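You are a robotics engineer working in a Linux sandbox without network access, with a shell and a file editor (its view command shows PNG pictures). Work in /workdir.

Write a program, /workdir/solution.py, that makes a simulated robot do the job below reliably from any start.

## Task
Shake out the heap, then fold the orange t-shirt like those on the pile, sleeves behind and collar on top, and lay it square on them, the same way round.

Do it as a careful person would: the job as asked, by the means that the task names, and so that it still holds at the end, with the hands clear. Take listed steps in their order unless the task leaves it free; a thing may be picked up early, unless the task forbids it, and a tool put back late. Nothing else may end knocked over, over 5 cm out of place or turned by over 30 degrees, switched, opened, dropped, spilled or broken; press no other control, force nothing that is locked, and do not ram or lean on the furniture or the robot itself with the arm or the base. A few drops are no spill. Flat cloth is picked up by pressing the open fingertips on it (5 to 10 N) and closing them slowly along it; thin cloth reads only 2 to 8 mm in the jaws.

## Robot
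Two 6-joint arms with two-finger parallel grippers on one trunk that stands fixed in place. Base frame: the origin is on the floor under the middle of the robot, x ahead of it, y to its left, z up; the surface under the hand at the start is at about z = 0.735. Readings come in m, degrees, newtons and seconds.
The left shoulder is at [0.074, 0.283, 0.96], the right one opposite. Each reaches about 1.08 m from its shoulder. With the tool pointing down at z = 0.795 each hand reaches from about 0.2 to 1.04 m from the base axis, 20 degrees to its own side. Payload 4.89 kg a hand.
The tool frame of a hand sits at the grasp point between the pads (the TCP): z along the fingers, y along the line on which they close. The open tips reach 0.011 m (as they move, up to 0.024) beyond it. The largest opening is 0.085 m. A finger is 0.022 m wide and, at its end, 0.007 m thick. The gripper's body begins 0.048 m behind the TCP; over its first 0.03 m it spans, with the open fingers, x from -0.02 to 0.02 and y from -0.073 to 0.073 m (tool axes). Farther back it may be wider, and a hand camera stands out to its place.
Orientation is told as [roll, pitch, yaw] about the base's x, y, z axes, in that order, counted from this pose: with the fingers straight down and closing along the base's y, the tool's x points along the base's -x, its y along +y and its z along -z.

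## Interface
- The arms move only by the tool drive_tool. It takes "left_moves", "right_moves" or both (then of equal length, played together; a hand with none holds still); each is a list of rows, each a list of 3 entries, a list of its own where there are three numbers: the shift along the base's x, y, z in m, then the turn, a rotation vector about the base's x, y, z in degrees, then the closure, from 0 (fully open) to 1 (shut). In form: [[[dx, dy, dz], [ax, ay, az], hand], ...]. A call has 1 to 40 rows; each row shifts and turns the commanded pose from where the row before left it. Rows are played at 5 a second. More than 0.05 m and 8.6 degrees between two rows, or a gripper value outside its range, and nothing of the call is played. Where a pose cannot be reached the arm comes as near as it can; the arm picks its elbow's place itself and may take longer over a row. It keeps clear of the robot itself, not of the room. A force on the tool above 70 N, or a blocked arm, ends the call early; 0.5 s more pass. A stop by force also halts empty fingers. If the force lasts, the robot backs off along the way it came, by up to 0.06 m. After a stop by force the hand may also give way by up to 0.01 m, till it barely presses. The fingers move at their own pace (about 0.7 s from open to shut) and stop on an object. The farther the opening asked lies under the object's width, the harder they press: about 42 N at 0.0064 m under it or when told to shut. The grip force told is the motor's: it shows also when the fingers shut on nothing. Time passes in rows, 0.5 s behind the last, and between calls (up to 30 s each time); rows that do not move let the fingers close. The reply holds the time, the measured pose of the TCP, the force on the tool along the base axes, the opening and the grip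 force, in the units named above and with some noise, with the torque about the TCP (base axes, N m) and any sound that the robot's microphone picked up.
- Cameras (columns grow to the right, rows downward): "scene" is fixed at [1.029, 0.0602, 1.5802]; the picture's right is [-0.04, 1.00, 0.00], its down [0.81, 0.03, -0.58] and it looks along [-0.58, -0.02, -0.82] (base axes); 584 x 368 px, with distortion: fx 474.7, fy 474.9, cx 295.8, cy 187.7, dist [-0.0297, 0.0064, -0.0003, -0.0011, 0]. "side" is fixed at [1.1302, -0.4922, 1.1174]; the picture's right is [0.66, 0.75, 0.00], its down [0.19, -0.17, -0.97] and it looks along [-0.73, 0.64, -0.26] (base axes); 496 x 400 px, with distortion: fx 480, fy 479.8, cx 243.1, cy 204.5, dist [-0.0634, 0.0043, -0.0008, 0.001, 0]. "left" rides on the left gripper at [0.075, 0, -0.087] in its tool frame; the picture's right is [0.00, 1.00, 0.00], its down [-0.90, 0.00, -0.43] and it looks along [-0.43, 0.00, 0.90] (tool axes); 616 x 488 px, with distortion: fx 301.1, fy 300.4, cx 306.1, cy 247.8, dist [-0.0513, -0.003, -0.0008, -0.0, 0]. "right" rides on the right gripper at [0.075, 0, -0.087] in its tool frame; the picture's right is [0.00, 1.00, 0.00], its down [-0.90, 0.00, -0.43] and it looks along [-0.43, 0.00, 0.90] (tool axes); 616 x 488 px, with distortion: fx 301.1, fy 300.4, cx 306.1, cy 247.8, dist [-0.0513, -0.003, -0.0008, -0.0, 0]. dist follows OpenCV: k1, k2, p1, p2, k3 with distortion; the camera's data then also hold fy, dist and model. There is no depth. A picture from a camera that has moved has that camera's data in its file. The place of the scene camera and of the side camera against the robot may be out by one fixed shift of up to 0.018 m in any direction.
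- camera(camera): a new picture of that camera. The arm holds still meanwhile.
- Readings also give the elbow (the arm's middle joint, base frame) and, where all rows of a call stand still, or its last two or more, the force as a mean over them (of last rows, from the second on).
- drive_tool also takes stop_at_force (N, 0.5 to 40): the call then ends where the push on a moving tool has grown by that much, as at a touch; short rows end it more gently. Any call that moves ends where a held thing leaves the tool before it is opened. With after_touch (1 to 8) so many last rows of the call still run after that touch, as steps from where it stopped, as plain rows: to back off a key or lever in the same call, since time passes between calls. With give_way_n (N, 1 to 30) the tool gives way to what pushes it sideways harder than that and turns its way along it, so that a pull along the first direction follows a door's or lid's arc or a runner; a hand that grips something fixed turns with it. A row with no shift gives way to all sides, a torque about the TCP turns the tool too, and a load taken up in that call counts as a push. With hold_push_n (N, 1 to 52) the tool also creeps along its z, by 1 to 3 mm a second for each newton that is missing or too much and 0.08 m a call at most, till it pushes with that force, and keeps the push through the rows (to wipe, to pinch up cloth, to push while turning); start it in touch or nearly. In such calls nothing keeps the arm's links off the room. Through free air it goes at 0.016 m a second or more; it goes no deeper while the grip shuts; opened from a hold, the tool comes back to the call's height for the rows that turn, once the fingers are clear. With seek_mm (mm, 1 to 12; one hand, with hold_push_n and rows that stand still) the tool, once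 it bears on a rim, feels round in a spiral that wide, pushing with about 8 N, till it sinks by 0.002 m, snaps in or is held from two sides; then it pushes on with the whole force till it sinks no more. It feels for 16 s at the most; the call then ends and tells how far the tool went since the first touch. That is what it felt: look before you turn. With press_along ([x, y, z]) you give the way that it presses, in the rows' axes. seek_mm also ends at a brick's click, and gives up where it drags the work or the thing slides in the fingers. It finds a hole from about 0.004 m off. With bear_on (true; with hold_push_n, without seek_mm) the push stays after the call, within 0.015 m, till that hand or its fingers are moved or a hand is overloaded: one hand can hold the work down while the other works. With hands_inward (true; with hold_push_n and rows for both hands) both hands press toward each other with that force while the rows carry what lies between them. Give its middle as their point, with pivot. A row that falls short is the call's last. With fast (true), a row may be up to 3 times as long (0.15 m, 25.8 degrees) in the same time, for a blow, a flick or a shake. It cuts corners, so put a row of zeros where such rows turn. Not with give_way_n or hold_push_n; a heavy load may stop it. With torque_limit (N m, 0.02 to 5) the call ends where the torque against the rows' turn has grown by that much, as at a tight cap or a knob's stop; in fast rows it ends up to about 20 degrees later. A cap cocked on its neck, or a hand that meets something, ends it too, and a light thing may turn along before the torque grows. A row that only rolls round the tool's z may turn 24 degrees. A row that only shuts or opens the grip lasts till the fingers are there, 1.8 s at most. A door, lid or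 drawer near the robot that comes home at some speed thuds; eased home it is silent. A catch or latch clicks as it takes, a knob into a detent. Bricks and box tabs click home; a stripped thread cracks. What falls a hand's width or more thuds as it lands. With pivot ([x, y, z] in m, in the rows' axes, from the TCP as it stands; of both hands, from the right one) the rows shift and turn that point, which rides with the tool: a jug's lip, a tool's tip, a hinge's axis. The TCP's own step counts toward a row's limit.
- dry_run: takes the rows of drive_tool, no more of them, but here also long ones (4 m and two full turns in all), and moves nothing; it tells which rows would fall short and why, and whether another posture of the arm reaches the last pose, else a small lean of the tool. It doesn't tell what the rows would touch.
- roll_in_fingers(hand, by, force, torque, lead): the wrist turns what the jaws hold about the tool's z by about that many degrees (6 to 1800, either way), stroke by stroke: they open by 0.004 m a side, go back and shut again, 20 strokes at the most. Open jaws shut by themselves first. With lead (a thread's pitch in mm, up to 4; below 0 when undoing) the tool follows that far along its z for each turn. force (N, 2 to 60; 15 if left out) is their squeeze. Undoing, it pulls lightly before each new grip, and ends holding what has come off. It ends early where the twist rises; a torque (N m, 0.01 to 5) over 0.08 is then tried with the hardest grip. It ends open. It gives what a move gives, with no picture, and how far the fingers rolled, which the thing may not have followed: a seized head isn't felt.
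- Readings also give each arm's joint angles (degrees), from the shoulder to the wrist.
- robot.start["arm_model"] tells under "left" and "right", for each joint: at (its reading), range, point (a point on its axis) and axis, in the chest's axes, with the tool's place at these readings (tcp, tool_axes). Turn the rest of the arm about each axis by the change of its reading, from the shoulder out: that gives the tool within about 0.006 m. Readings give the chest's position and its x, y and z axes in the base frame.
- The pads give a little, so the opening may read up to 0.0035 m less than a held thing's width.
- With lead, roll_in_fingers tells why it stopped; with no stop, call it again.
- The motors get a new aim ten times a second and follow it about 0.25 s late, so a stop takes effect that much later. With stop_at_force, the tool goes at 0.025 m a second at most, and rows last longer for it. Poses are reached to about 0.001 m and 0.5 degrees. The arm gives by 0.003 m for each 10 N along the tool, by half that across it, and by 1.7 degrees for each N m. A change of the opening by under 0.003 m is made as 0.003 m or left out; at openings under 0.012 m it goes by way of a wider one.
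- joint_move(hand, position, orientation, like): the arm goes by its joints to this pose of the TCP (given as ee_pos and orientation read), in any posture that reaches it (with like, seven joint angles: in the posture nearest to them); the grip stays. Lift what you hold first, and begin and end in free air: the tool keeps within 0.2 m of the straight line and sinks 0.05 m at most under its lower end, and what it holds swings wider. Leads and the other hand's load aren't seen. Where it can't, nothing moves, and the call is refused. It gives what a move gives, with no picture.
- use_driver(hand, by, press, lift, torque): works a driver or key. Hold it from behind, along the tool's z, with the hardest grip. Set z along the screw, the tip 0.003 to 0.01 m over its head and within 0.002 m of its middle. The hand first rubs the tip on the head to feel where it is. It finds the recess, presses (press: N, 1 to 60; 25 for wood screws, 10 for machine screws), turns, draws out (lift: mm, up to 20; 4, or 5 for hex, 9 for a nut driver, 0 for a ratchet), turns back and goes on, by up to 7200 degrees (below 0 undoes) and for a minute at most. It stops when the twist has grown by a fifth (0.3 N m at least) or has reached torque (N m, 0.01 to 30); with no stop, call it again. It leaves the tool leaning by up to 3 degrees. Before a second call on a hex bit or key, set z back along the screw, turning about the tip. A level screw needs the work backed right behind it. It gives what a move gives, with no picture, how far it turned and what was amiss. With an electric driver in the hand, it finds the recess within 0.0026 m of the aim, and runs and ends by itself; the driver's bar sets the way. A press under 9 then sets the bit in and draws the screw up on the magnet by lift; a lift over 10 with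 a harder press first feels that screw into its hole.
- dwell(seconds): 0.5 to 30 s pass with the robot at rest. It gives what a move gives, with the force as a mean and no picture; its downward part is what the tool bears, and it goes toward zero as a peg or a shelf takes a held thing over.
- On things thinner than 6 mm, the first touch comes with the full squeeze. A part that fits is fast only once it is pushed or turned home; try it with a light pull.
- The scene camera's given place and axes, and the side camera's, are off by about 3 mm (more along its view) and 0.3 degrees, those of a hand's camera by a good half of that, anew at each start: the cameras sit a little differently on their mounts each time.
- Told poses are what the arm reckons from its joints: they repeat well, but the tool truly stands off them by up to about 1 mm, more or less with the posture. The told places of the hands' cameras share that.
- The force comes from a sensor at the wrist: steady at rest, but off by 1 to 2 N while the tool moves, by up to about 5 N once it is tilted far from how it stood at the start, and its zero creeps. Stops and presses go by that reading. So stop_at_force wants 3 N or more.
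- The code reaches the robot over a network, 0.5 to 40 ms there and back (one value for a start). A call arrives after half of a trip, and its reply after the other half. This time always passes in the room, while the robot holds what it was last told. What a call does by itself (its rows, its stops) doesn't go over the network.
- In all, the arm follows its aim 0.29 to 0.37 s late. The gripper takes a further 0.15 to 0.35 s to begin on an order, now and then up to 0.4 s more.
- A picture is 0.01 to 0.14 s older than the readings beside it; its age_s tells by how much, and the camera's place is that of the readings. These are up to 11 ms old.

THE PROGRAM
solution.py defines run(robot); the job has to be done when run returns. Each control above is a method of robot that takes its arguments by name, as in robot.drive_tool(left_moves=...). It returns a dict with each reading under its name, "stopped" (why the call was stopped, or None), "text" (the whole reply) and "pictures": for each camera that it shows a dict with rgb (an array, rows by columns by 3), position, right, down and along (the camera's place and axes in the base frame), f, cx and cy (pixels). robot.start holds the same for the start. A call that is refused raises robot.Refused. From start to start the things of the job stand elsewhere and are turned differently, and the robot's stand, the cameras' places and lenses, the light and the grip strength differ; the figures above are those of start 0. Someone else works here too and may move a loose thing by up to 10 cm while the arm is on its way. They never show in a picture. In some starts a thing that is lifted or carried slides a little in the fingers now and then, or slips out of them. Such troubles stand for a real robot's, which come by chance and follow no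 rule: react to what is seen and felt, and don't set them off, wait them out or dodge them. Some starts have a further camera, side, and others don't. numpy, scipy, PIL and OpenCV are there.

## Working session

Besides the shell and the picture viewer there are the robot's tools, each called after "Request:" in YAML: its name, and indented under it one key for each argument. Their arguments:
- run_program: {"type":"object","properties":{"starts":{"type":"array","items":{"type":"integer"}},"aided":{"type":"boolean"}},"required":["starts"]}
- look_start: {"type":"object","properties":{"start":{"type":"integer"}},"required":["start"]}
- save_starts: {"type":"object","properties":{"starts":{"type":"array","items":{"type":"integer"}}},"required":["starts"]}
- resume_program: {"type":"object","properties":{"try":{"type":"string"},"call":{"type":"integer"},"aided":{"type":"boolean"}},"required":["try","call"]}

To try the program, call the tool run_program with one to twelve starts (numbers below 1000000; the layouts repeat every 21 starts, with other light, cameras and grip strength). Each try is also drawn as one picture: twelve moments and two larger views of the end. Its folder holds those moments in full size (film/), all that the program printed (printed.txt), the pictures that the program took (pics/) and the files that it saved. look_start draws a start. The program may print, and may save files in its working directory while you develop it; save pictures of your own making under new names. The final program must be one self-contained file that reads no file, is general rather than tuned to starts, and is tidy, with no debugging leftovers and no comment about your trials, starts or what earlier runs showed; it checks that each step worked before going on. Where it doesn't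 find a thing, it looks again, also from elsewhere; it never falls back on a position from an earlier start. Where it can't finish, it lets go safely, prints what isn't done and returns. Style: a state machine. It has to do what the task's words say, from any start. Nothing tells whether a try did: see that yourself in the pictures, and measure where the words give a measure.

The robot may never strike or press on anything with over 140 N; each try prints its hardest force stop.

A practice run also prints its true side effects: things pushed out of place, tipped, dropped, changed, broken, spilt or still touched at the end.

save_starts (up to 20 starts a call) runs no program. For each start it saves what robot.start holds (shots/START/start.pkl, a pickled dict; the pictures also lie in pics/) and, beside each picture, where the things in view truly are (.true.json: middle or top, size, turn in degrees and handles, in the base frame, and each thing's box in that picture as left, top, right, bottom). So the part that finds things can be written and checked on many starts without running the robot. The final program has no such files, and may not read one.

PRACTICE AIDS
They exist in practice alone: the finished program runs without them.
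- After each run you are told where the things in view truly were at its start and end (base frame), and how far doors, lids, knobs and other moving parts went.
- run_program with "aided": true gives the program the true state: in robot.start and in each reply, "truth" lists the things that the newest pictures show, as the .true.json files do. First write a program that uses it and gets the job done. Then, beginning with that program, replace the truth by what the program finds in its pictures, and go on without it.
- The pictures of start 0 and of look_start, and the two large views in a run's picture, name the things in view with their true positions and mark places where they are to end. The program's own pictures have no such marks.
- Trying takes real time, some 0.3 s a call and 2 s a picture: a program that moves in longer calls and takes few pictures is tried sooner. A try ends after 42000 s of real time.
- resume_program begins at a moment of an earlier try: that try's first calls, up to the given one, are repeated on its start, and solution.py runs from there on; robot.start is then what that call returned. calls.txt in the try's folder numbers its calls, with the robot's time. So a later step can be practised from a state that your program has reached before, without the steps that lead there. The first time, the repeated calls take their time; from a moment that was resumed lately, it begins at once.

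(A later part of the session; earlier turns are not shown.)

View /workdir/dev/sheet_scene.png

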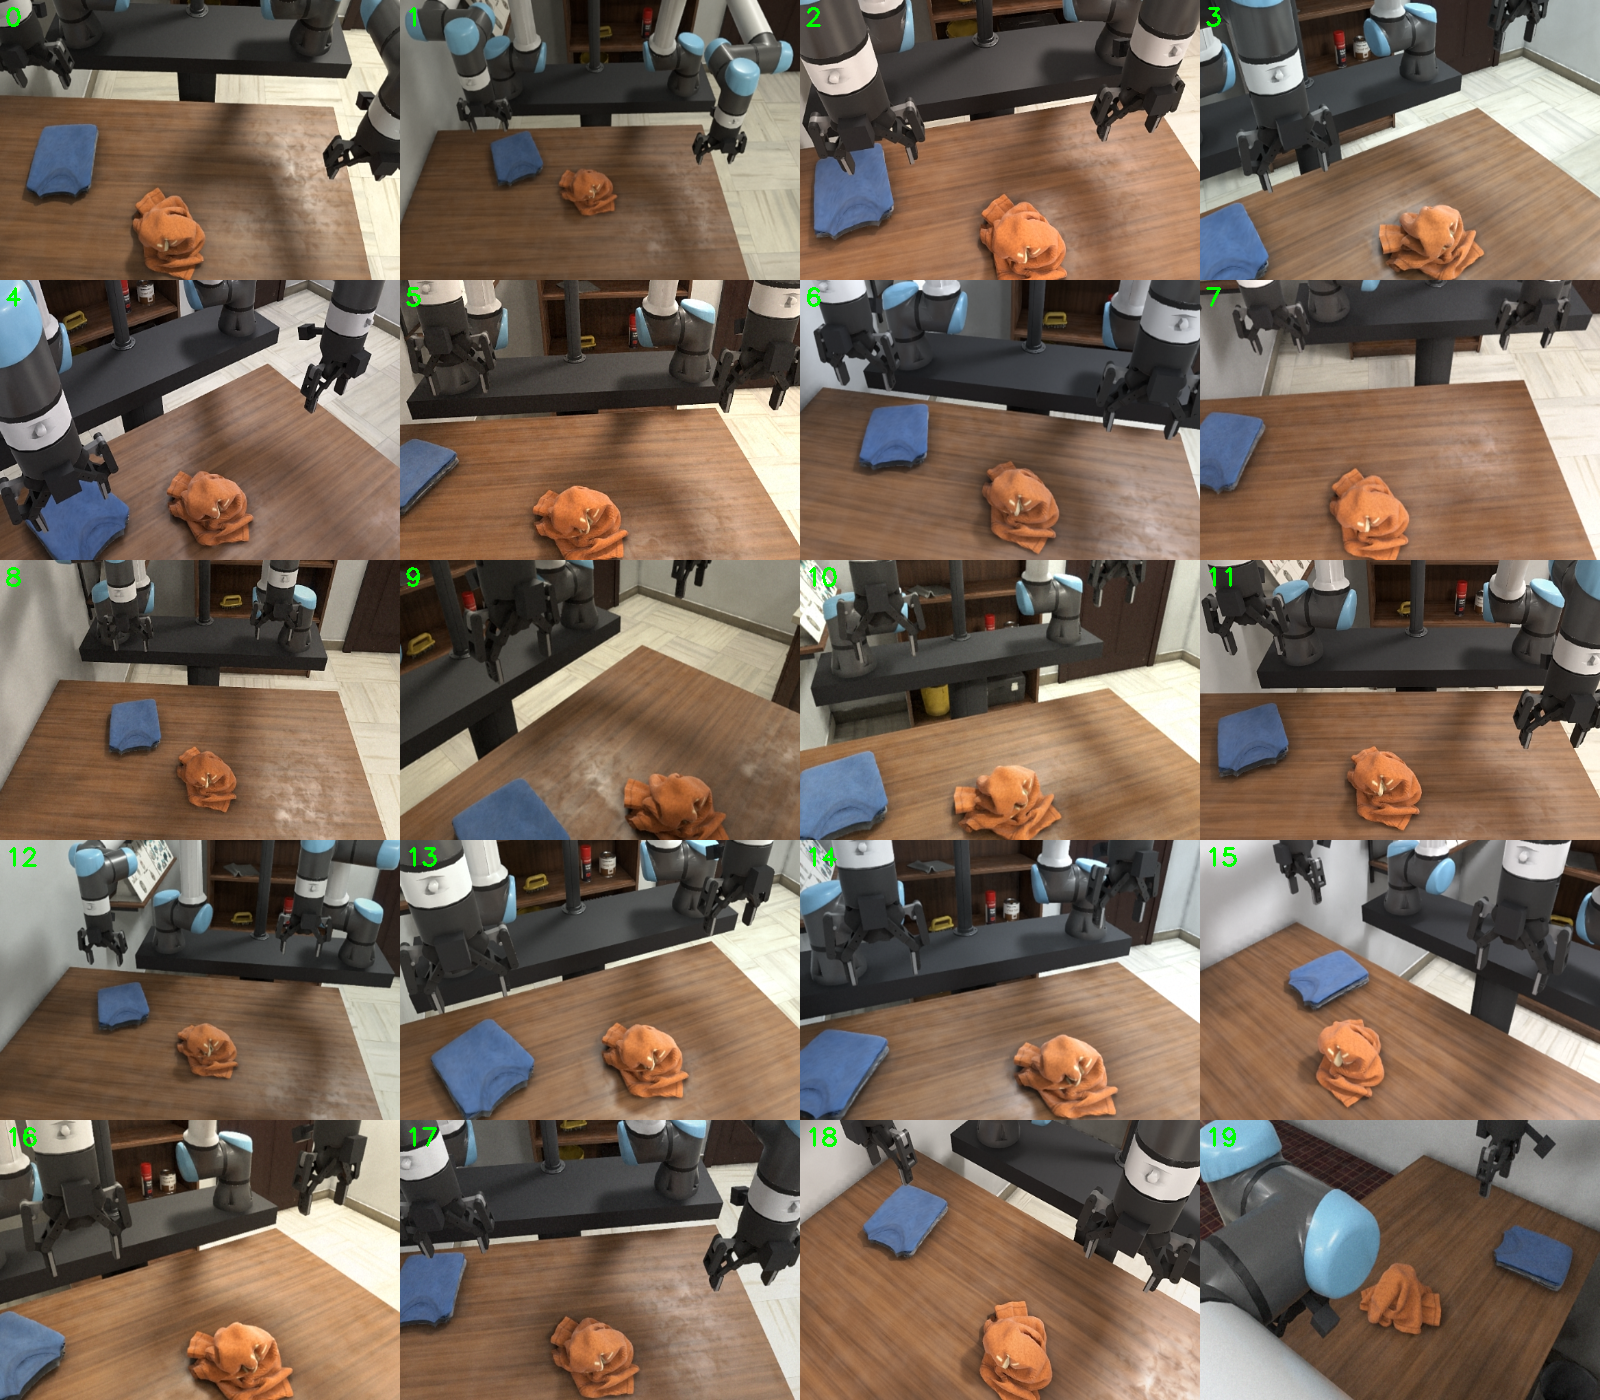

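View /workdir/dev/sheet_right.png

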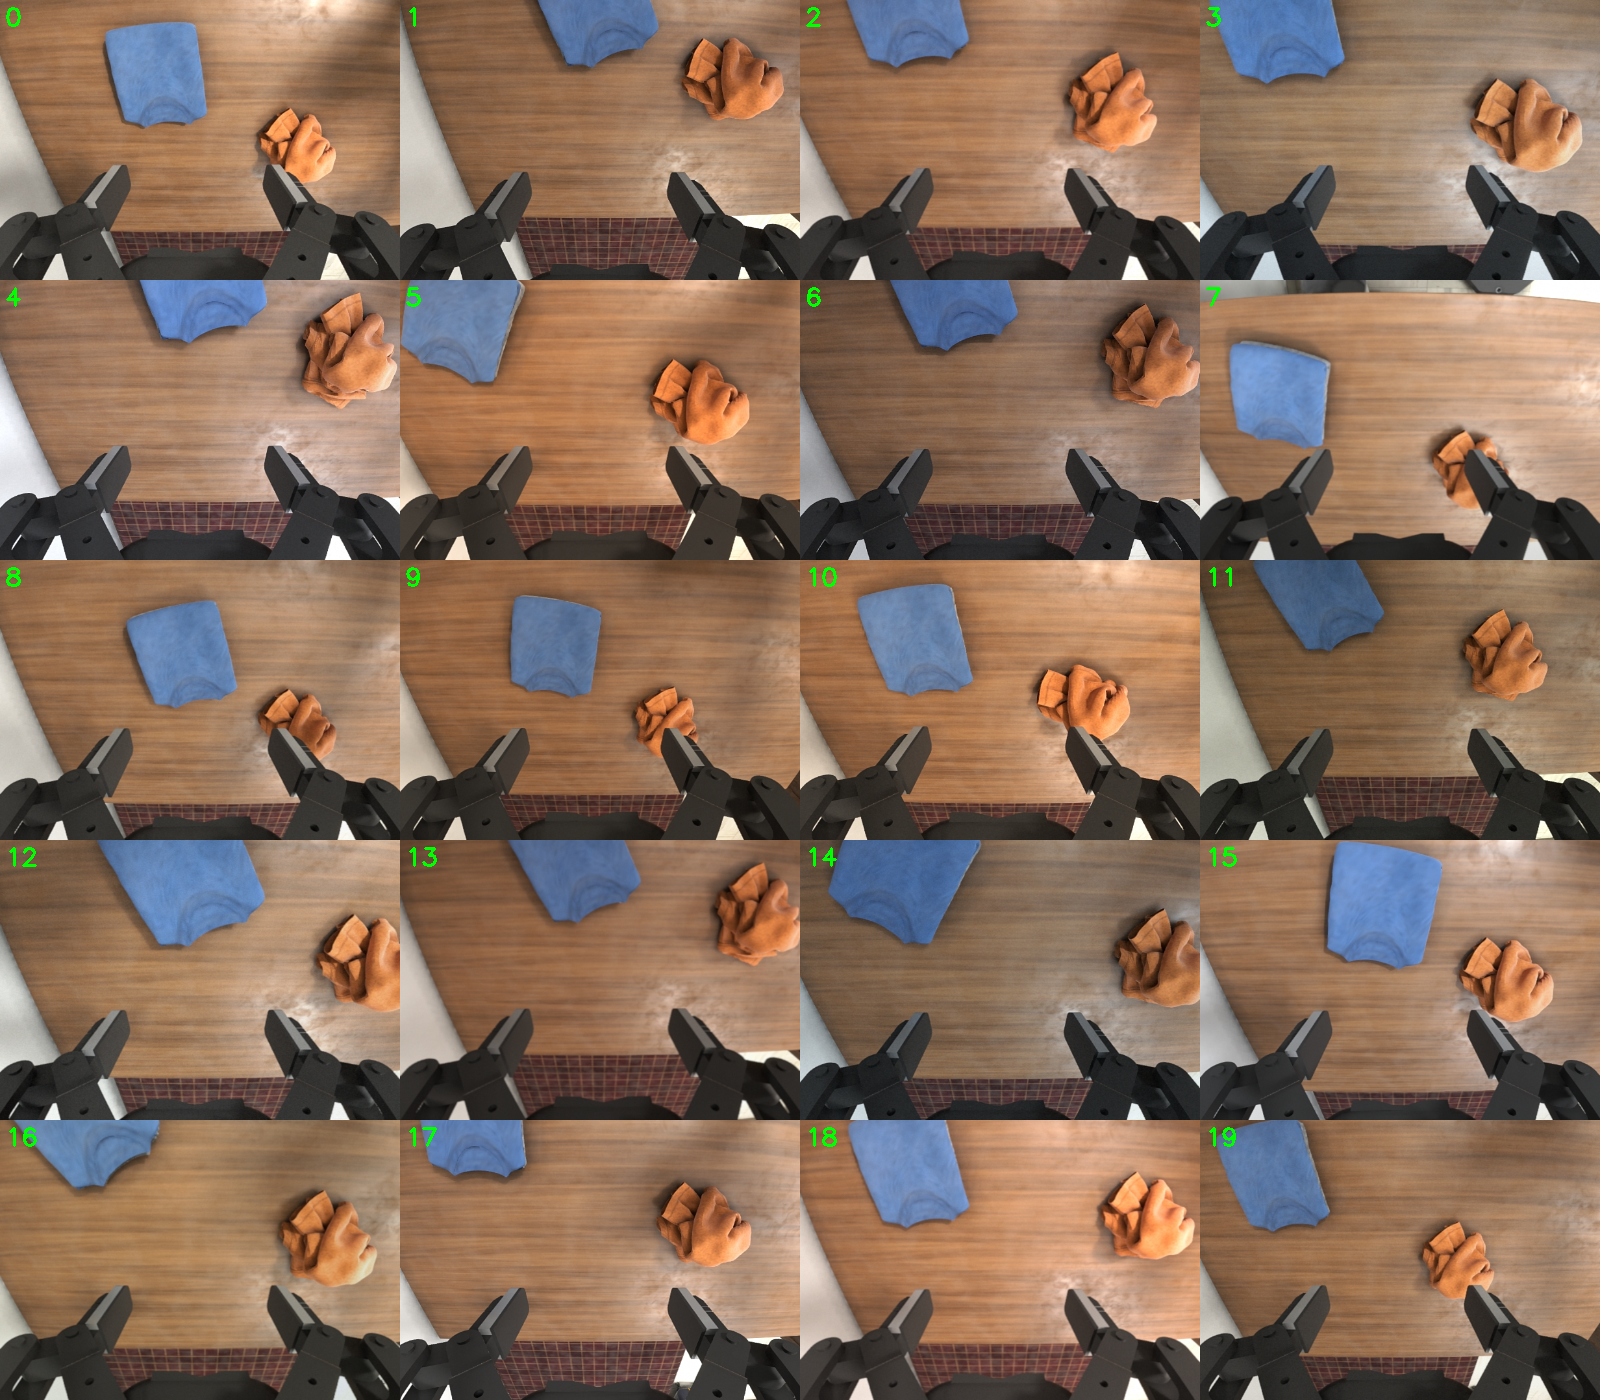

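View /workdir/dev/sheet_left.png

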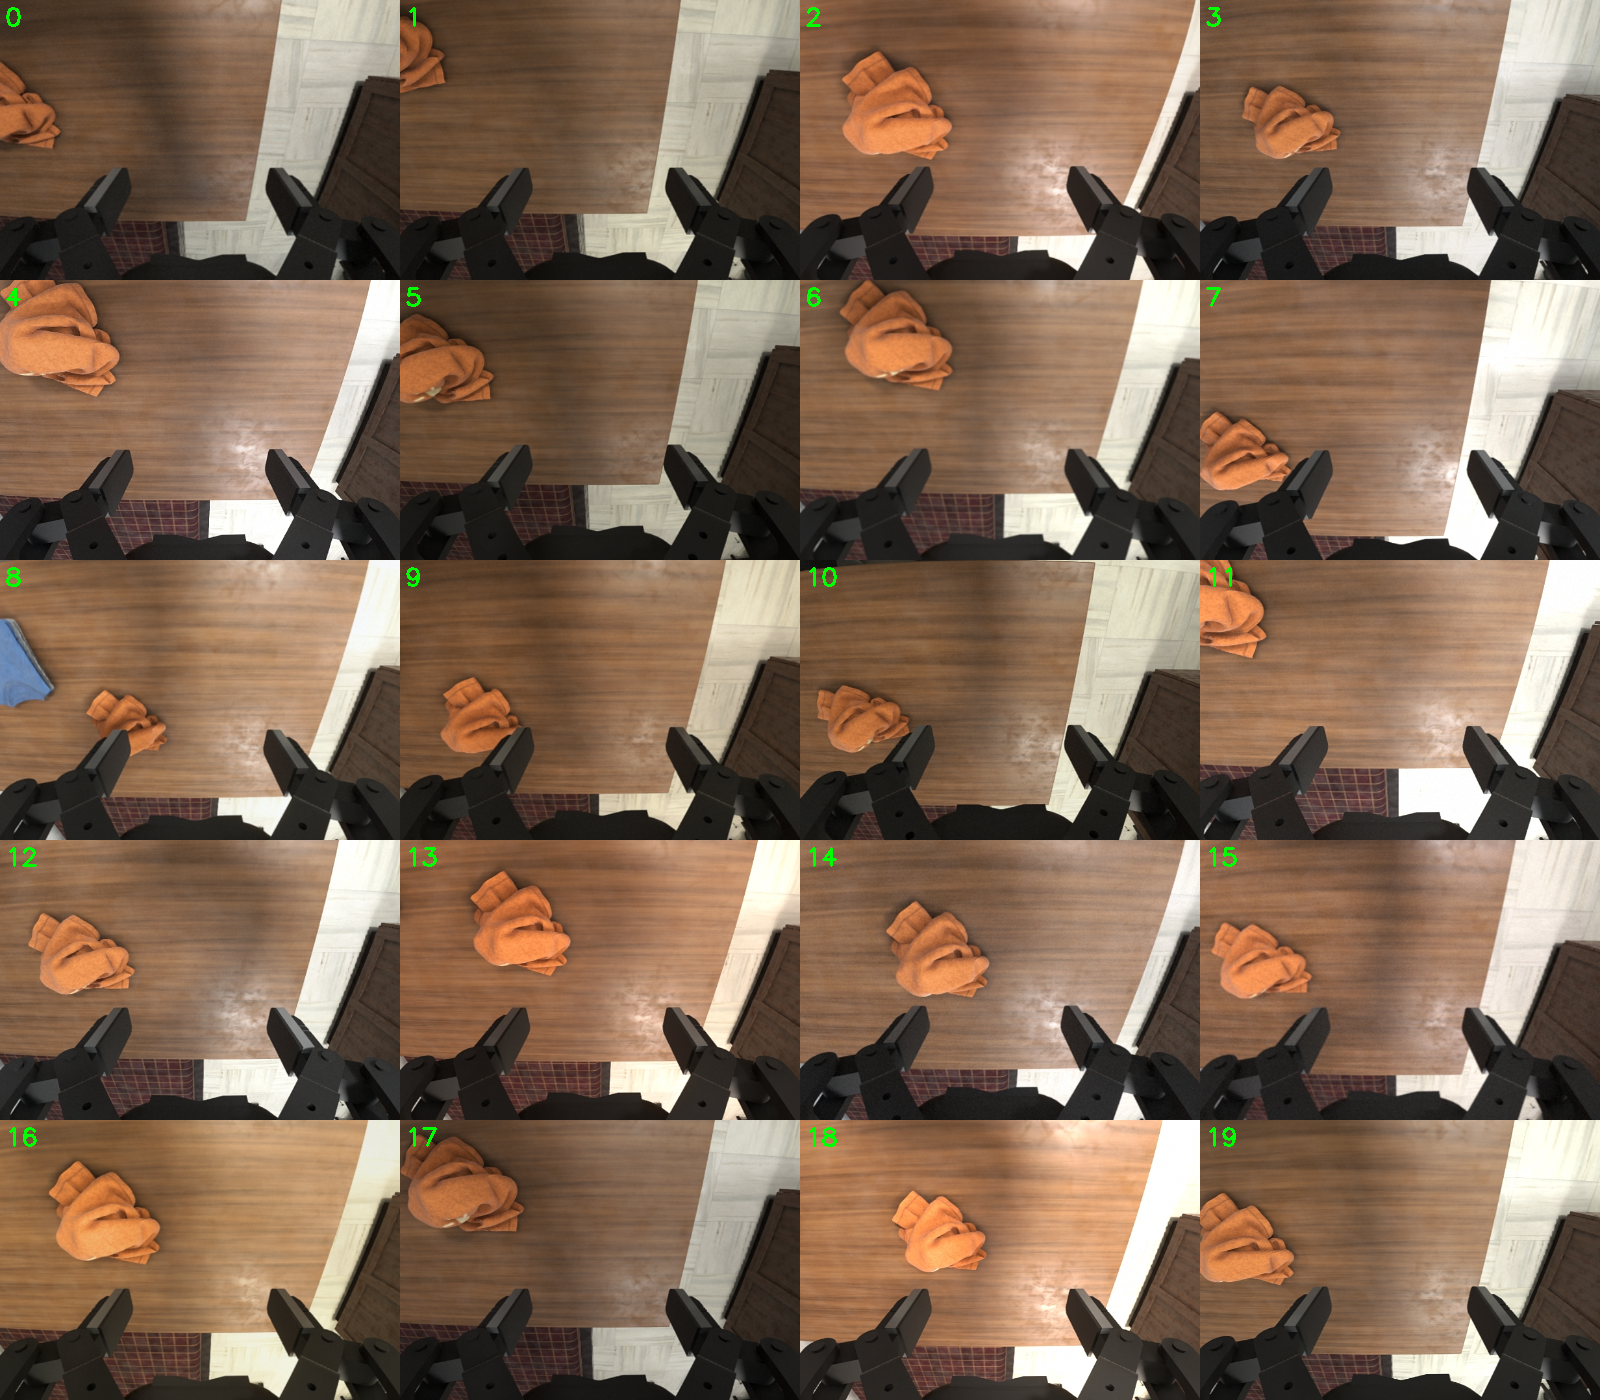

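```bash
cd /workdir; cat > dev/geo.py <<'E'
import numpy as np, cv2, json, pickle
def loadpic(path):
    d=json.load(open(path.replace('.png','.json')))
    d={k:(np.array(v) if isinstance(v,list) else v) for k,v in d.items()}
    d['rgb']=cv2.imread(path)[:,:,::-1].copy()
    return d
def project(p,P):
    P=np.asarray(P,float); d=P-p['position']
    z=d@p['along']; z=np.where(z>1e-3,z,np.nan)
    x=d@p['right']/z; y=d@p['down']/z
    k1,k2,p1,p2,k3=p['dist']; r2=x*x+y*y
    s=1+k1*r2+k2*r2*r2+k3*r2**3
    u=x*s+2*p1*x*y+p2*(r2+2*x*x); v=y*s+p1*(r2+2*y*y)+2*p2*x*y
    u=np.where(r2<2.5,u,np.nan)
    return np.stack([u*p['f']+p['cx'],v*p['fy']+p['cy']],-1)
def ortho(p,z=0.735,x0=0.1,x1=1.3,y0=-1.0,y1=0.7,res=0.002):
    xs=np.arange(x0,x1,res); ys=np.arange(y0,y1,res)
    X,Y=np.meshgrid(xs,ys,indexing='ij')
    uv=np.nan_to_num(project(p,np.stack([X,Y,np.full_like(X,z)],-1)),nan=-1e4).astype(np.float32)
    return cv2.remap(p['rgb'],uv[...,0],uv[...,1],cv2.INTER_CUBIC)
E
cat > dev/t1.py <<'E'
import sys; sys.path.insert(0,'dev')
from geo import *
rows=[]
for s in [0,7,8,4]:
    st=pickle.load(open(f'shots/{s}/start.pkl','rb'))
    ims=[ortho(st['pictures'][c],res=0.003) for c in ['scene','right','left']]
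    for im in ims:
        for x in np.arange(0.2,1.3,0.2): cv2.line(im,(0,int((x-0.1)/.003)),(600,int((x-0.1)/.003)),(0,255,0),1)
        for y in np.arange(-0.8,0.7,0.2): cv2.line(im,(int((y+1)/.003),0),(int((y+1)/.003),600),(0,255,0) if abs(y)>.01 else (255,255,0),1)
    rows.append(np.hstack(ims))
cv2.imwrite('dev/o.png',np.vstack(rows)[:,:,::-1])
ims=[]
for s,c,b in [(4,'right',(440,0,616,240)),(13,'left',(90,30,290,260)),(18,'scene',(200,220,400,368)),(14,'scene',(280,230,480,368))]:
    im=cv2.imread(f'shots/{s}/pics/000_{c}.png')[b[1]:b[3],b[0]:b[2]]
    im=cv2.resize(im,None,fx=3,fy=3,interpolation=cv2.INTER_CUBIC)
    o=np.zeros((720,600,3),np.uint8); o[:im.shape[0],:im.shape[1]]=im[:720,:600]; ims.append(o)
cv2.imwrite('dev/o2.png',np.vstack([np.hstack(ims[:2]),np.hstack(ims[2:])[:460]]))
E
python3 dev/t1.py
```

```text
(no output)
```

View /workdir/dev/o.png

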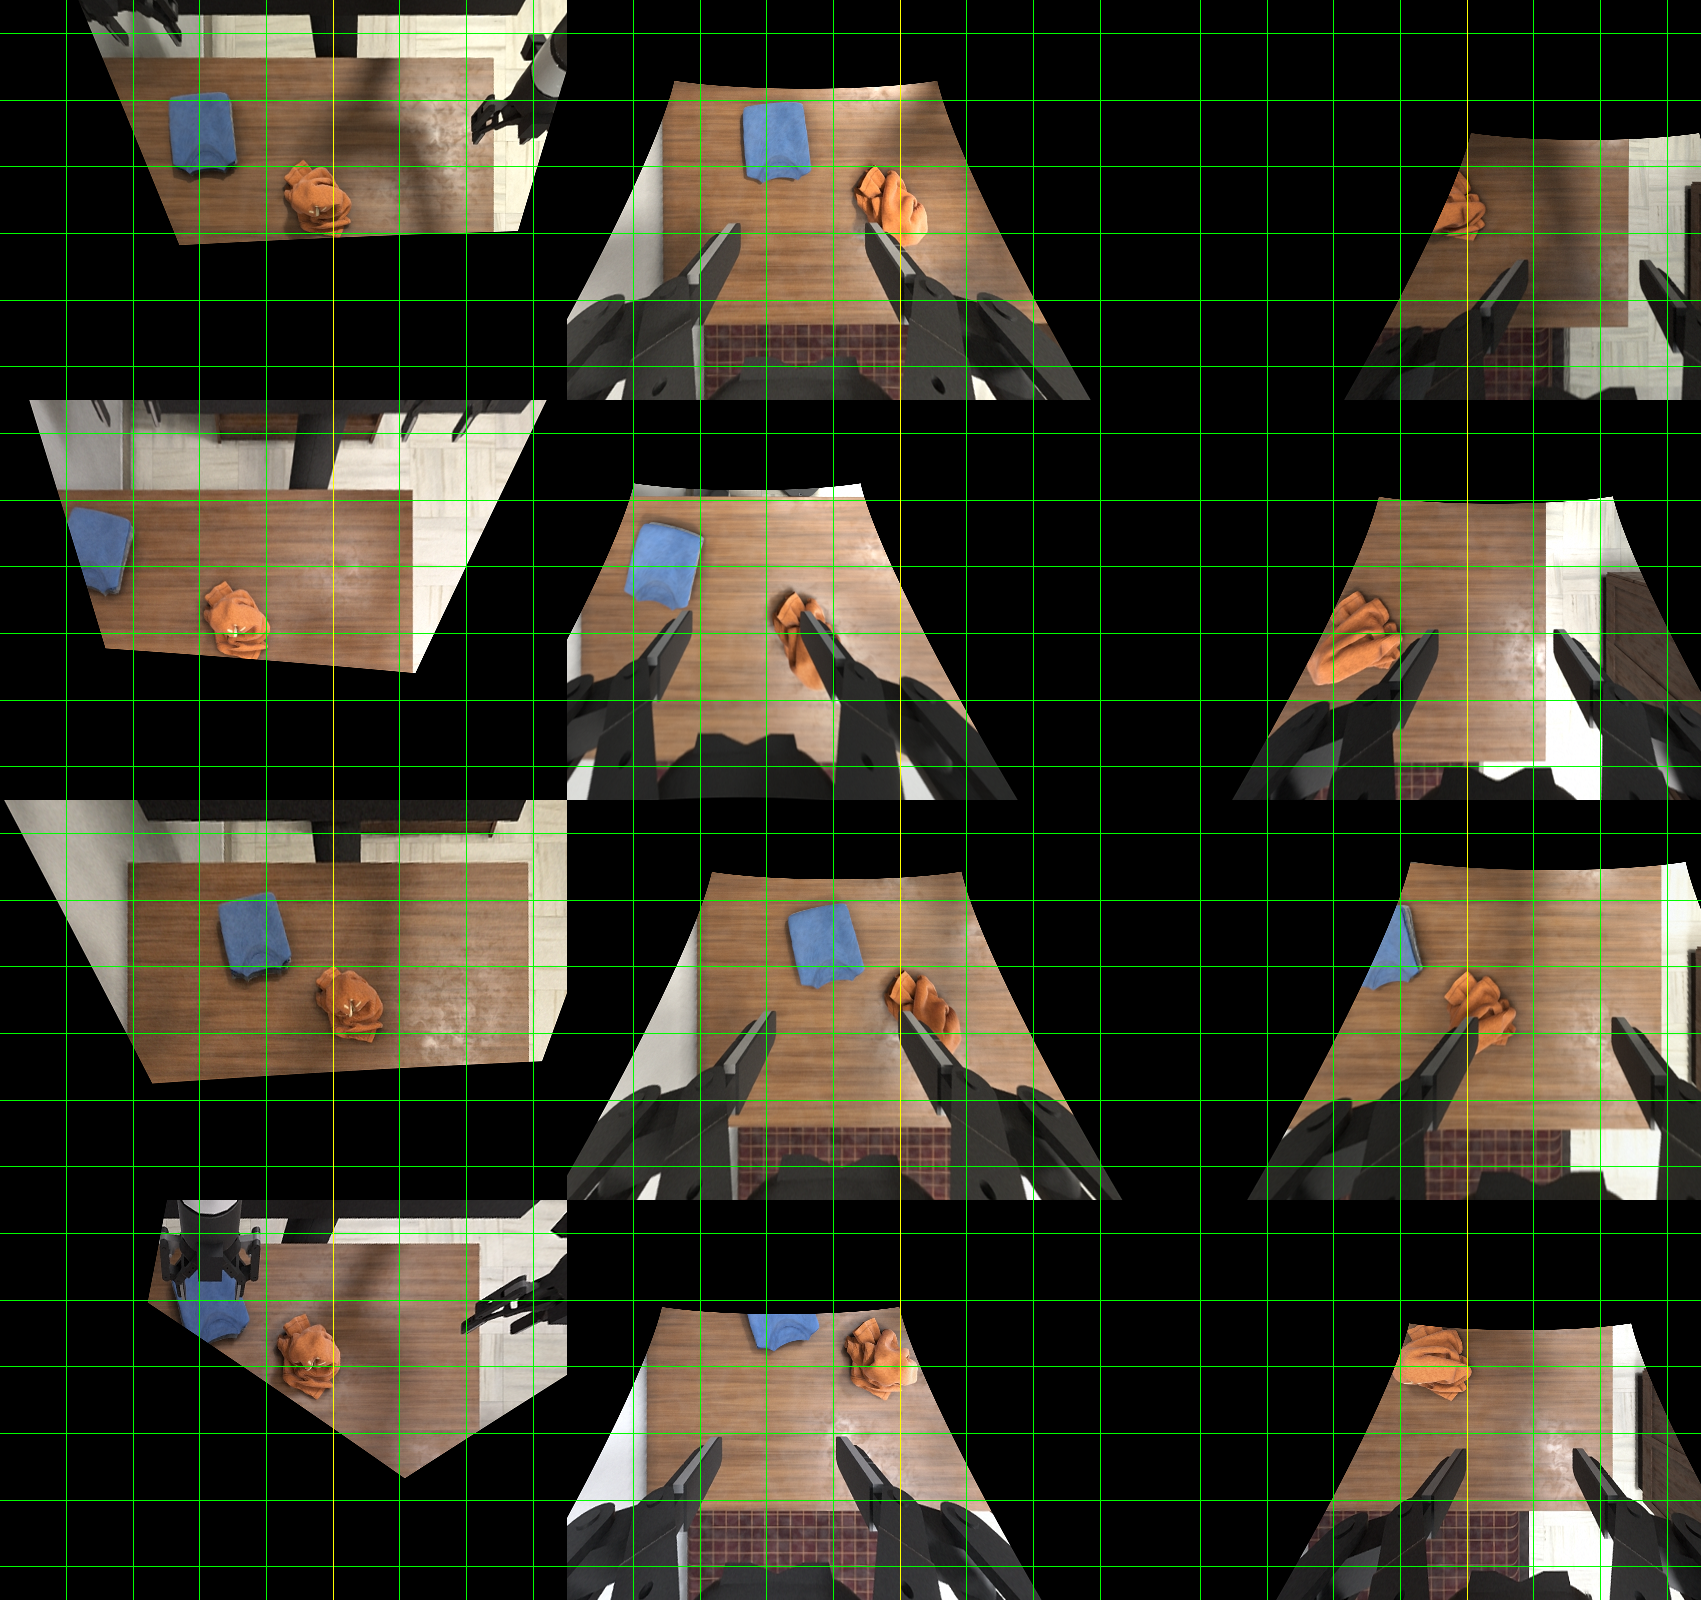

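View /workdir/dev/o2.png

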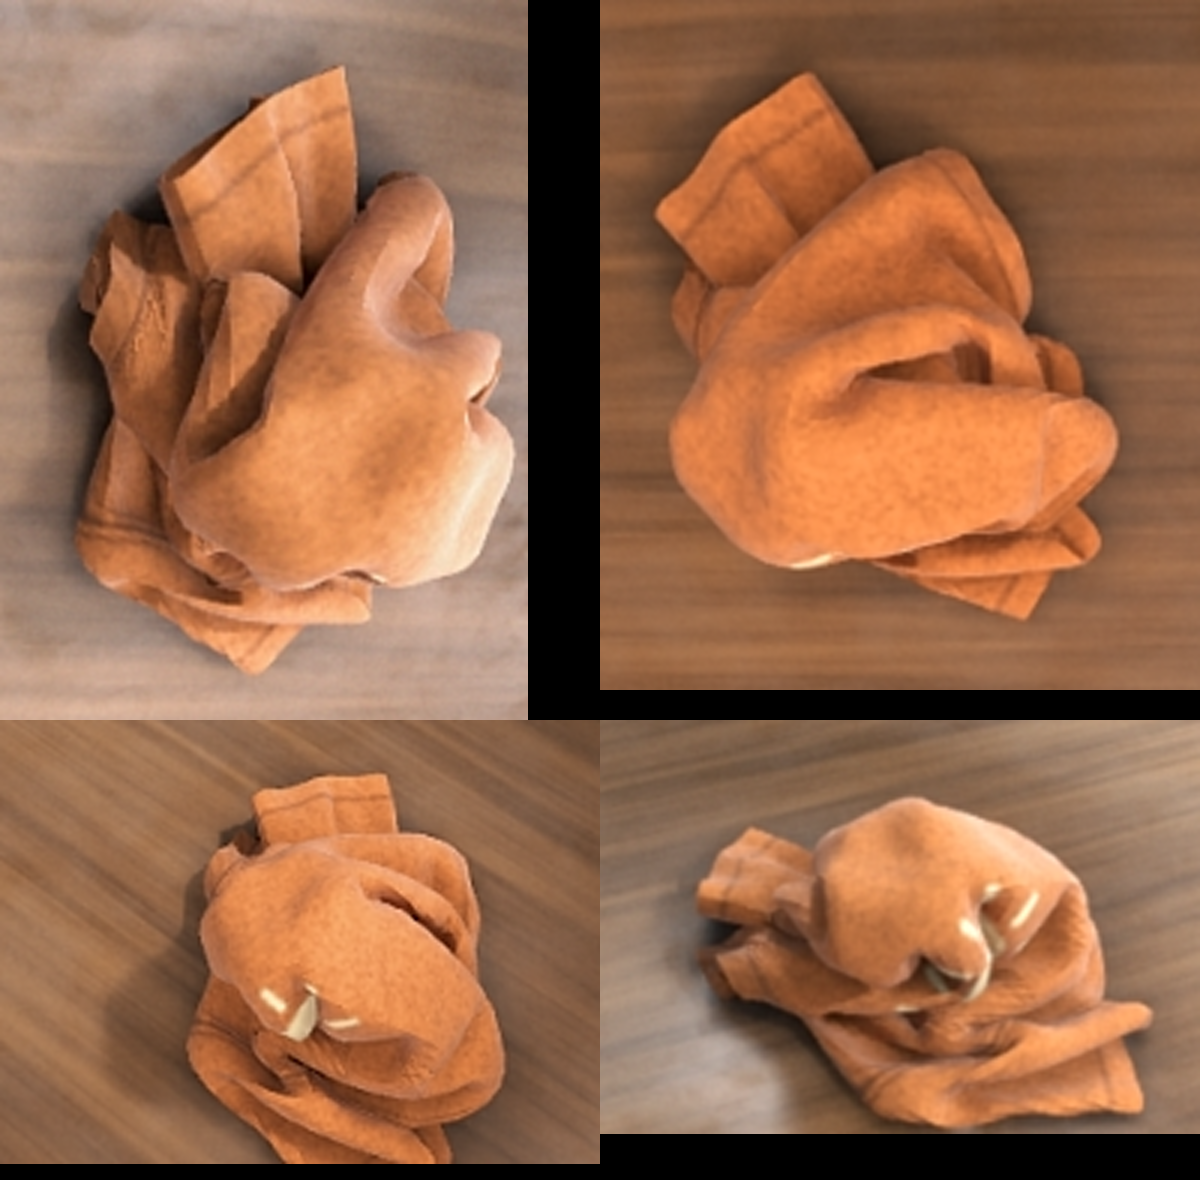

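```bash
cd /workdir; cat > dev/base.py <<'E'
import time, pickle
import numpy as np, cv2
from scipy.spatial.transform import Rotation as Rot
R0=np.diag([-1.,1.,-1.])
def rot(roll=0,pitch=0,yaw=0): return Rot.from_euler('xyz',[roll,pitch,yaw],degrees=True)
class Rig:
    def __init__(s,robot):
        s.r=robot; s.last=robot.start
        s.grip={h:(0.0 if s.last[h+'_opening']>0.03 else 1.0) for h in('left','right')}
    def pos(s,h): return np.array(s.last[h+'_ee_pos'],float)
    def ori(s,h): return rot(*s.last[h+'_orientation'])
    def drive(s,**kw):
        t=time.time()
        s.last=s.r.drive_tool(**kw); L=s.last
        print('t=%.1f real %.1f'%(L['clock'],time.time()-t),L['stopped'],*[f"{h[0]} {L[h+'_ee_pos']} {L[h+'_orientation']} F{L[h+'_force']} o{L[h+'_opening']} g{L[h+'_gripper_force']}" for h in('left','right')], list(L.get('pictures',{})),flush=True)
        for h in('left','right'):
            if h+'_moves' in kw: s.grip[h]=kw[h+'_moves'][-1][2]
        return L
    def move(s,step=0.045,turn=8.0,hold=0,**kw):
        goals={h:kw.pop(h) for h in('left','right') if h in kw}
        n=1; D={}
        for h,g in goals.items():
            p,o,c=(list(g)+[None,None])[:3]
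            d=np.zeros(3) if p is None else np.array(p,float)-s.pos(h)
            w=np.zeros(3) if o is None else (o*s.ori(h).inv()).as_rotvec(degrees=True)
            D[h]=(d,w,s.grip[h] if c is None else c)
            n=max(n,int(np.ceil(np.linalg.norm(d)/step)),int(np.ceil(np.linalg.norm(w)/turn)))
        rows={h+'_moves':[[list(d/n),list(w/n),c]]*n+[[[0,0,0],[0,0,0],c]]*hold for h,(d,w,c) in D.items()}
        N=n+hold
        for i in range(0,N,40):
            L=s.drive(**{k:v[i:i+40] for k,v in rows.items()},**kw)
            if L['stopped']: break
        return L
    def cam(s,c):
        t=time.time()
        L=s.r.camera(camera=c); print('cam',c,'real %.1f'%(time.time()-t), L.get('clock'), [ {k:v for k,v in th.items() if k in('own_corners','neck','lies_open','top_z')} for th in (L.get('truth') or []) if 'orange' in th['name']] if isinstance(L.get('truth'),list) else L.get('truth'))
        return L['pictures'][c]
E
cat > dev/e1.py <<'E'
def run(robot):
    g=Rig(robot)
    g.move(left=([0.62,0.05,1.15],rot(0,25,0)),right=([0.45,-0.45,1.1],rot(0,25,0)))
    print(g.last['text'])
    g.cam('left'); g.cam('right')
    g.move(left=([0.6,0.35,1.1],rot(0,0,0)),right=([0.612,-0.095,0.85],rot(0,0,-50),0.4))
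    g.cam('right')
    g.move(right=([0.612,-0.095,0.78],None))
    g.move(right=([0.612,-0.095,0.73],None),stop_at_force=5)
    print(g.last['text'])
    g.drive(right_moves=[[[0,0,0],[0,0,0],c] for c in np.linspace(0.45,1,8)]+[[[0,0,0],[0,0,0],1]]*2,hold_push_n=7)
    print(g.last['text'])
    g.cam('right')
    g.move(right=([0.65,-0.05,1.0],None))
    g.cam('side')
    g.move(right=([0.65,-0.05,1.4],rot(0,0,0)),left=([0.6,0.35,1.05],rot(-65,0,0)*rot(0,0,-90)))
    print(g.last['text'])
    g.cam('side'); g.cam('scene'); g.cam('left')
E
cat dev/base.py dev/e1.py > solution.py
```

```text
(no output)
```

Request:
run_program:
  starts: [0]
  aided: true

```text
start 0: the program ran to its end; ended at 24 s after 15 calls; force stops 0; side effects: child tee is still touched; picture: runs/002_start0/film.png
truly, at the start (base frame, m): orange t-shirt middle [0.716, -0.04, 0.767], its own corners (two of the hem, then the upper outer ends) [[0.717, 0.039, 0.736], [0.72, -0.033, 0.736], [0.614, -0.082, 0.736], [0.797, 0.009, 0.736]], the middle of its top edge [0.687, -0.122, 0.74], 21% lying open; folded blue t-shirt middle [0.527, -0.364, 0.766], turned -86.0 degrees; folded grey t-shirt middle [0.532, -0.366, 0.745], turned -87.0 degrees
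truly, at the end (base frame, m): orange t-shirt middle [0.674, -0.046, 1.027], its own corners (two of the hem, then the upper outer ends) [[0.644, -0.001, 0.816], [0.679, -0.101, 0.973], [0.644, -0.05, 1.266], [0.725, -0.051, 0.825]], the middle of its top edge [0.633, -0.073, 1.032], 10% lying open
the tool's z of: [100.0, -240.0]
chest position: [-0.0001, -0.0, 0.9599]
chest axes: [[1.0, 0.0, 0.0001], [0.0, 1.0, -0.0001], [-0.0001, 0.0001, 1.0]]
cam right real 1.6 None [{'top_z': 0.843, 'own_corners': [[0.717, 0.039, 0.736], [0.717, -0.034, 0.736], [0.606, -0.09, 0.736], [0.797, 0.009, 0.736]], 'lies_open': 0.21, 'neck': [0.686, -0.124, 0.74]}]
t=20.7 real 21.7 None l [0.602, 0.3479, 1.0998] [-0.3, 0.3, 0.2] F[0.2, 0.2, -0.5] o0.0852 g0.0 r [0.6495, -0.0504, 0.9964] [-0.4, 0.1, -50.1] F[-0.6, 0.2, -0.5] o0.0032 g41.7 []
cam side real 0.8 None [{'top_z': 0.996, 'own_corners': [[0.717, 0.04, 0.736], [0.715, -0.038, 0.736], [0.645, -0.046, 0.969], [0.797, 0.009, 0.736]], 'lies_open': 0.18, 'neck': [0.65, -0.1, 0.751]}]
t=24.4 real 39.6 None l [0.6002, 0.3501, 1.0603] [-15.1, -51.9, -59.7] F[0.2, 3.0, -1.6] o0.0852 g0.1 r [0.649, -0.0507, 1.2932] [0.4, -0.4, -13.0] F[-0.4, -0.1, -0.5] o0.0032 g41.8 []
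clock: 24.4
left_ee_pos: [0.6002, 0.3501, 1.0603]
left_orientation: [-15.1, -51.9, -59.7]
left_force: [0.2, 3.0, -1.6]
left_moment: [-0.4, 0.02, -0.06]
left_opening: 0.0852
left_gripper_force: 0.1
left_joint angles: [-28.6, 5.4, 0.0, 105.7, 89.4, 39.9, -106.0]
left_elbow: [0.0988, 0.4331, 1.383]
right_ee_pos: [0.649, -0.0507, 1.2932]
right_orientation: [0.4, -0.4, -13.0]
right_force: [-0.4, -0.1, -0.5]
right_moment: [-0.01, -0.04, -0.05]
right_opening: 0.0032
right_gripper_force: 41.8
right_joint angles: [20.9, 42.8, 0.0, 5.3, 48.6, 89.9, 33.9]
right_elbow: [0.3271, -0.3101, 1.2719]
right hand out of reach, approached as far as the arm can: row 11 (row 11: joint 3 at its end (1 is at the shoulder); short by 0.02 m and 2.0 degrees)
left joints allow a turn about the tool's z of: [70.0, -280.0]
right joints allow a turn about the tool's z of: [140.0, -200.0]
chest position: [0.0, -0.0, 0.9599]
chest axes: [[1.0, 0.0, 0.0], [0.0, 1.0, 0.0], [0.0, 0.0, 1.0]]
cam side real 1.5 None [{'top_z': 1.292, 'own_corners': [[0.643, -0.003, 0.816], [0.679, -0.101, 0.973], [0.644, -0.05, 1.266], [0.724, -0.051, 0.825]], 'lies_open': 0.1, 'neck': [0.633, -0.074, 1.033]}]
cam scene real 1.2 None [{'top_z': 1.292, 'own_corners': [[0.644, -0.002, 0.816], [0.679, -0.101, 0.973], [0.644, -0.05, 1.266], [0.725, -0.051, 0.825]], 'lies_open': 0.1, 'neck': [0.633, -0.074, 1.033]}]
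cam left real 1.3 None [{'top_z': 1.292, 'own_corners': [[0.644, -0.002, 0.816], [0.679, -0.101, 0.973], [0.644, -0.05, 1.266], [0.725, -0.051, 0.825]], 'lies_open': 0.1, 'neck': [0.633, -0.073, 1.032]}]
```

```bash
cd /workdir; ls -R runs | head -60; cat runs/002_start0/printed.txt | cut -c1-330 | grep -v '^\(left\|right\)_\|^chest'; cat runs/002_start0/calls.txt | cut -c1-200
```

```text
runs:
002_start0

runs/002_start0:
calls.txt
film
film.png
pics
printed.txt
solution.py

runs/002_start0/film:
00_0s.png
01_0s.png
02_6s.png
03_6s.png
04_19s.png
05_19s.png
06_24s.png
07_24s.png
08_24s.png
09_24s.png
10_24s.png
11_24s.png

runs/002_start0/pics:
000_left.json
000_left.png
000_right.json
000_right.png
000_scene.json
000_scene.png
000_side.json
000_side.png
002_left.json
002_left.png
003_right.json
003_right.png
006_right.json
006_right.png
011_right.json
011_right.png
013_side.json
013_side.png
016_side.json
016_side.png
017_scene.json
017_scene.png
018_left.json
018_left.png
t=2.3 real 3.5 None l [0.6192, 0.0504, 1.1503] [0.0, 24.7, -0.3] F[0.8, -0.7, -1.4] o0.0852 g0.0 r [0.4503, -0.4494, 1.1011] [0.1, 25.1, -0.2] F[-0.1, 0.8, 1.4] o0.0852 g0.0 []
clock: 2.3
left joints allow a turn about the tool's z of: [190.0, -150.0]
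right joints allow a turn about the tool's z of: [190.0, -150.0]
cam left real 1.0 None [{'top_z': 0.846, 'own_corners': [[0.717, 0.039, 0.736], [0.72, -0.033, 0.736], [0.614, -0.082, 0.736], [0.797, 0.009, 0.736]], 'lies_open': 0.21, 'neck': [0.687, -0.122, 0.74]}]
cam right real 0.8 None [{'top_z': 0.846, 'own_corners': [[0.717, 0.039, 0.736], [0.72, -0.033, 0.736], [0.614, -0.082, 0.736], [0.797, 0.009, 0.736]], 'lies_open': 0.21, 'neck': [0.687, -0.122, 0.74]}]
t=6.0 real 5.1 None l [0.6011, 0.3476, 1.0996] [-0.3, 0.3, 0.2] F[-0.5, 0.2, -0.1] o0.0852 g0.1 r [0.6118, -0.0968, 0.849] [-0.2, 0.0, -49.6] F[-0.2, 0.4, 0.5] o0.0512 g0.1 []
cam right real 1.2 None [{'top_z': 0.846, 'own_corners': [[0.717, 0.039, 0.736], [0.72, -0.033, 0.736], [0.614, -0.082, 0.736], [0.797, 0.009, 0.736]], 'lies_open': 0.21, 'neck': [0.687, -0.122, 0.74]}]
t=7.9 real 7.5 None l [0.6019, 0.3479, 1.0999] [-0.3, 0.3, 0.2] F[0.1, 0.3, -0.2] o0.0852 g0.0 r [0.6121, -0.0937, 0.7804] [-0.3, 0.0, -49.7] F[-0.5, -0.7, 0.0] o0.0512 g0.1 []
t=9.8 real 17.2 stopped in row 2 (right hand): the force on the tool changed by as much as was asked; the commanded pose now lies on the row's line, as far along as the tool got l [0.6019, 0.3479, 1.0999] [-0.3, 0.3, 0.2] F[-0.1, 0.5, -0.4] o0.0852 g0.1 r [0.6127, -0.0941, 0.7594] [-0.1, 0.0, -49.7] F[0.2, -0.1, 2.4] o0.0512 g0.
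clock: 9.8
right joints allow a turn about the tool's z of: [100.0, -240.0]
stopped in row 2 (right hand): the force on the tool changed by as much as was asked; the commanded pose now lies on the row's line, as far along as the tool got
t=18.8 real 119.2 None l [0.6018, 0.348, 1.0999] [-0.3, 0.3, 0.2] F[0.0, 0.0, -0.4] o0.0852 g0.0 r [0.6123, -0.094, 0.7618] [0.1, -0.2, -50.0] F[1.0, 1.7, 6.4] o0.0048 g5.1 []
clock: 18.8
right joints allow a turn about the tool's z of: [100.0, -240.0]
cam right real 1.6 None [{'top_z': 0.843, 'own_corners': [[0.717, 0.039, 0.736], [0.717, -0.034, 0.736], [0.606, -0.09, 0.736], [0.797, 0.009, 0.736]], 'lies_open': 0.21, 'neck': [0.686, -0.124, 0.74]}]
t=20.7 real 21.7 None l [0.602, 0.3479, 1.0998] [-0.3, 0.3, 0.2] F[0.2, 0.2, -0.5] o0.0852 g0.0 r [0.6495, -0.0504, 0.9964] [-0.4, 0.1, -50.1] F[-0.6, 0.2, -0.5] o0.0032 g41.7 []
cam side real 0.8 None [{'top_z': 0.996, 'own_corners': [[0.717, 0.04, 0.736], [0.715, -0.038, 0.736], [0.645, -0.046, 0.969], [0.797, 0.009, 0.736]], 'lies_open': 0.18, 'neck': [0.65, -0.1, 0.751]}]
t=24.4 real 39.6 None l [0.6002, 0.3501, 1.0603] [-15.1, -51.9, -59.7] F[0.2, 3.0, -1.6] o0.0852 g0.1 r [0.649, -0.0507, 1.2932] [0.4, -0.4, -13.0] F[-0.4, -0.1, -0.5] o0.0032 g41.8 []
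clock: 24.4
right hand out of reach, approached as far as the arm can: row 11 (row 11: joint 3 at its end (1 is at the shoulder); short by 0.02 m and 2.0 degrees)
left joints allow a turn about the tool's z of: [70.0, -280.0]
right joints allow a turn about the tool's z of: [140.0, -200.0]
cam side real 1.5 None [{'top_z': 1.292, 'own_corners': [[0.643, -0.003, 0.816], [0.679, -0.101, 0.973], [0.644, -0.05, 1.266], [0.724, -0.051, 0.825]], 'lies_open': 0.1, 'neck': [0.633, -0.074, 1.033]}]
cam scene real 1.2 None [{'top_z': 1.292, 'own_corners': [[0.644, -0.002, 0.816], [0.679, -0.101, 0.973], [0.644, -0.05, 1.266], [0.725, -0.051, 0.825]], 'lies_open': 0.1, 'neck': [0.633, -0.074, 1.033]}]
cam left real 1.3 None [{'top_z': 1.292, 'own_corners': [[0.644, -0.002, 0.816], [0.679, -0.101, 0.973], [0.644, -0.05, 1.266], [0.725, -0.051, 0.825]], 'lies_open': 0.1, 'neck': [0.633, -0.073, 1.032]}]
1 2.3 s drive_tool
2 2.3 s camera
3 2.3 s camera
4 6.0 s drive_tool
5 6.0 s camera
6 7.9 s drive_tool
7 9.8 s drive_tool
8 18.8 s drive_tool
9 18.8 s camera
10 20.7 s drive_tool
11 20.7 s camera
12 24.4 s drive_tool
13 24.4 s camera
14 24.5 s camera
15 24.5 s camera
```

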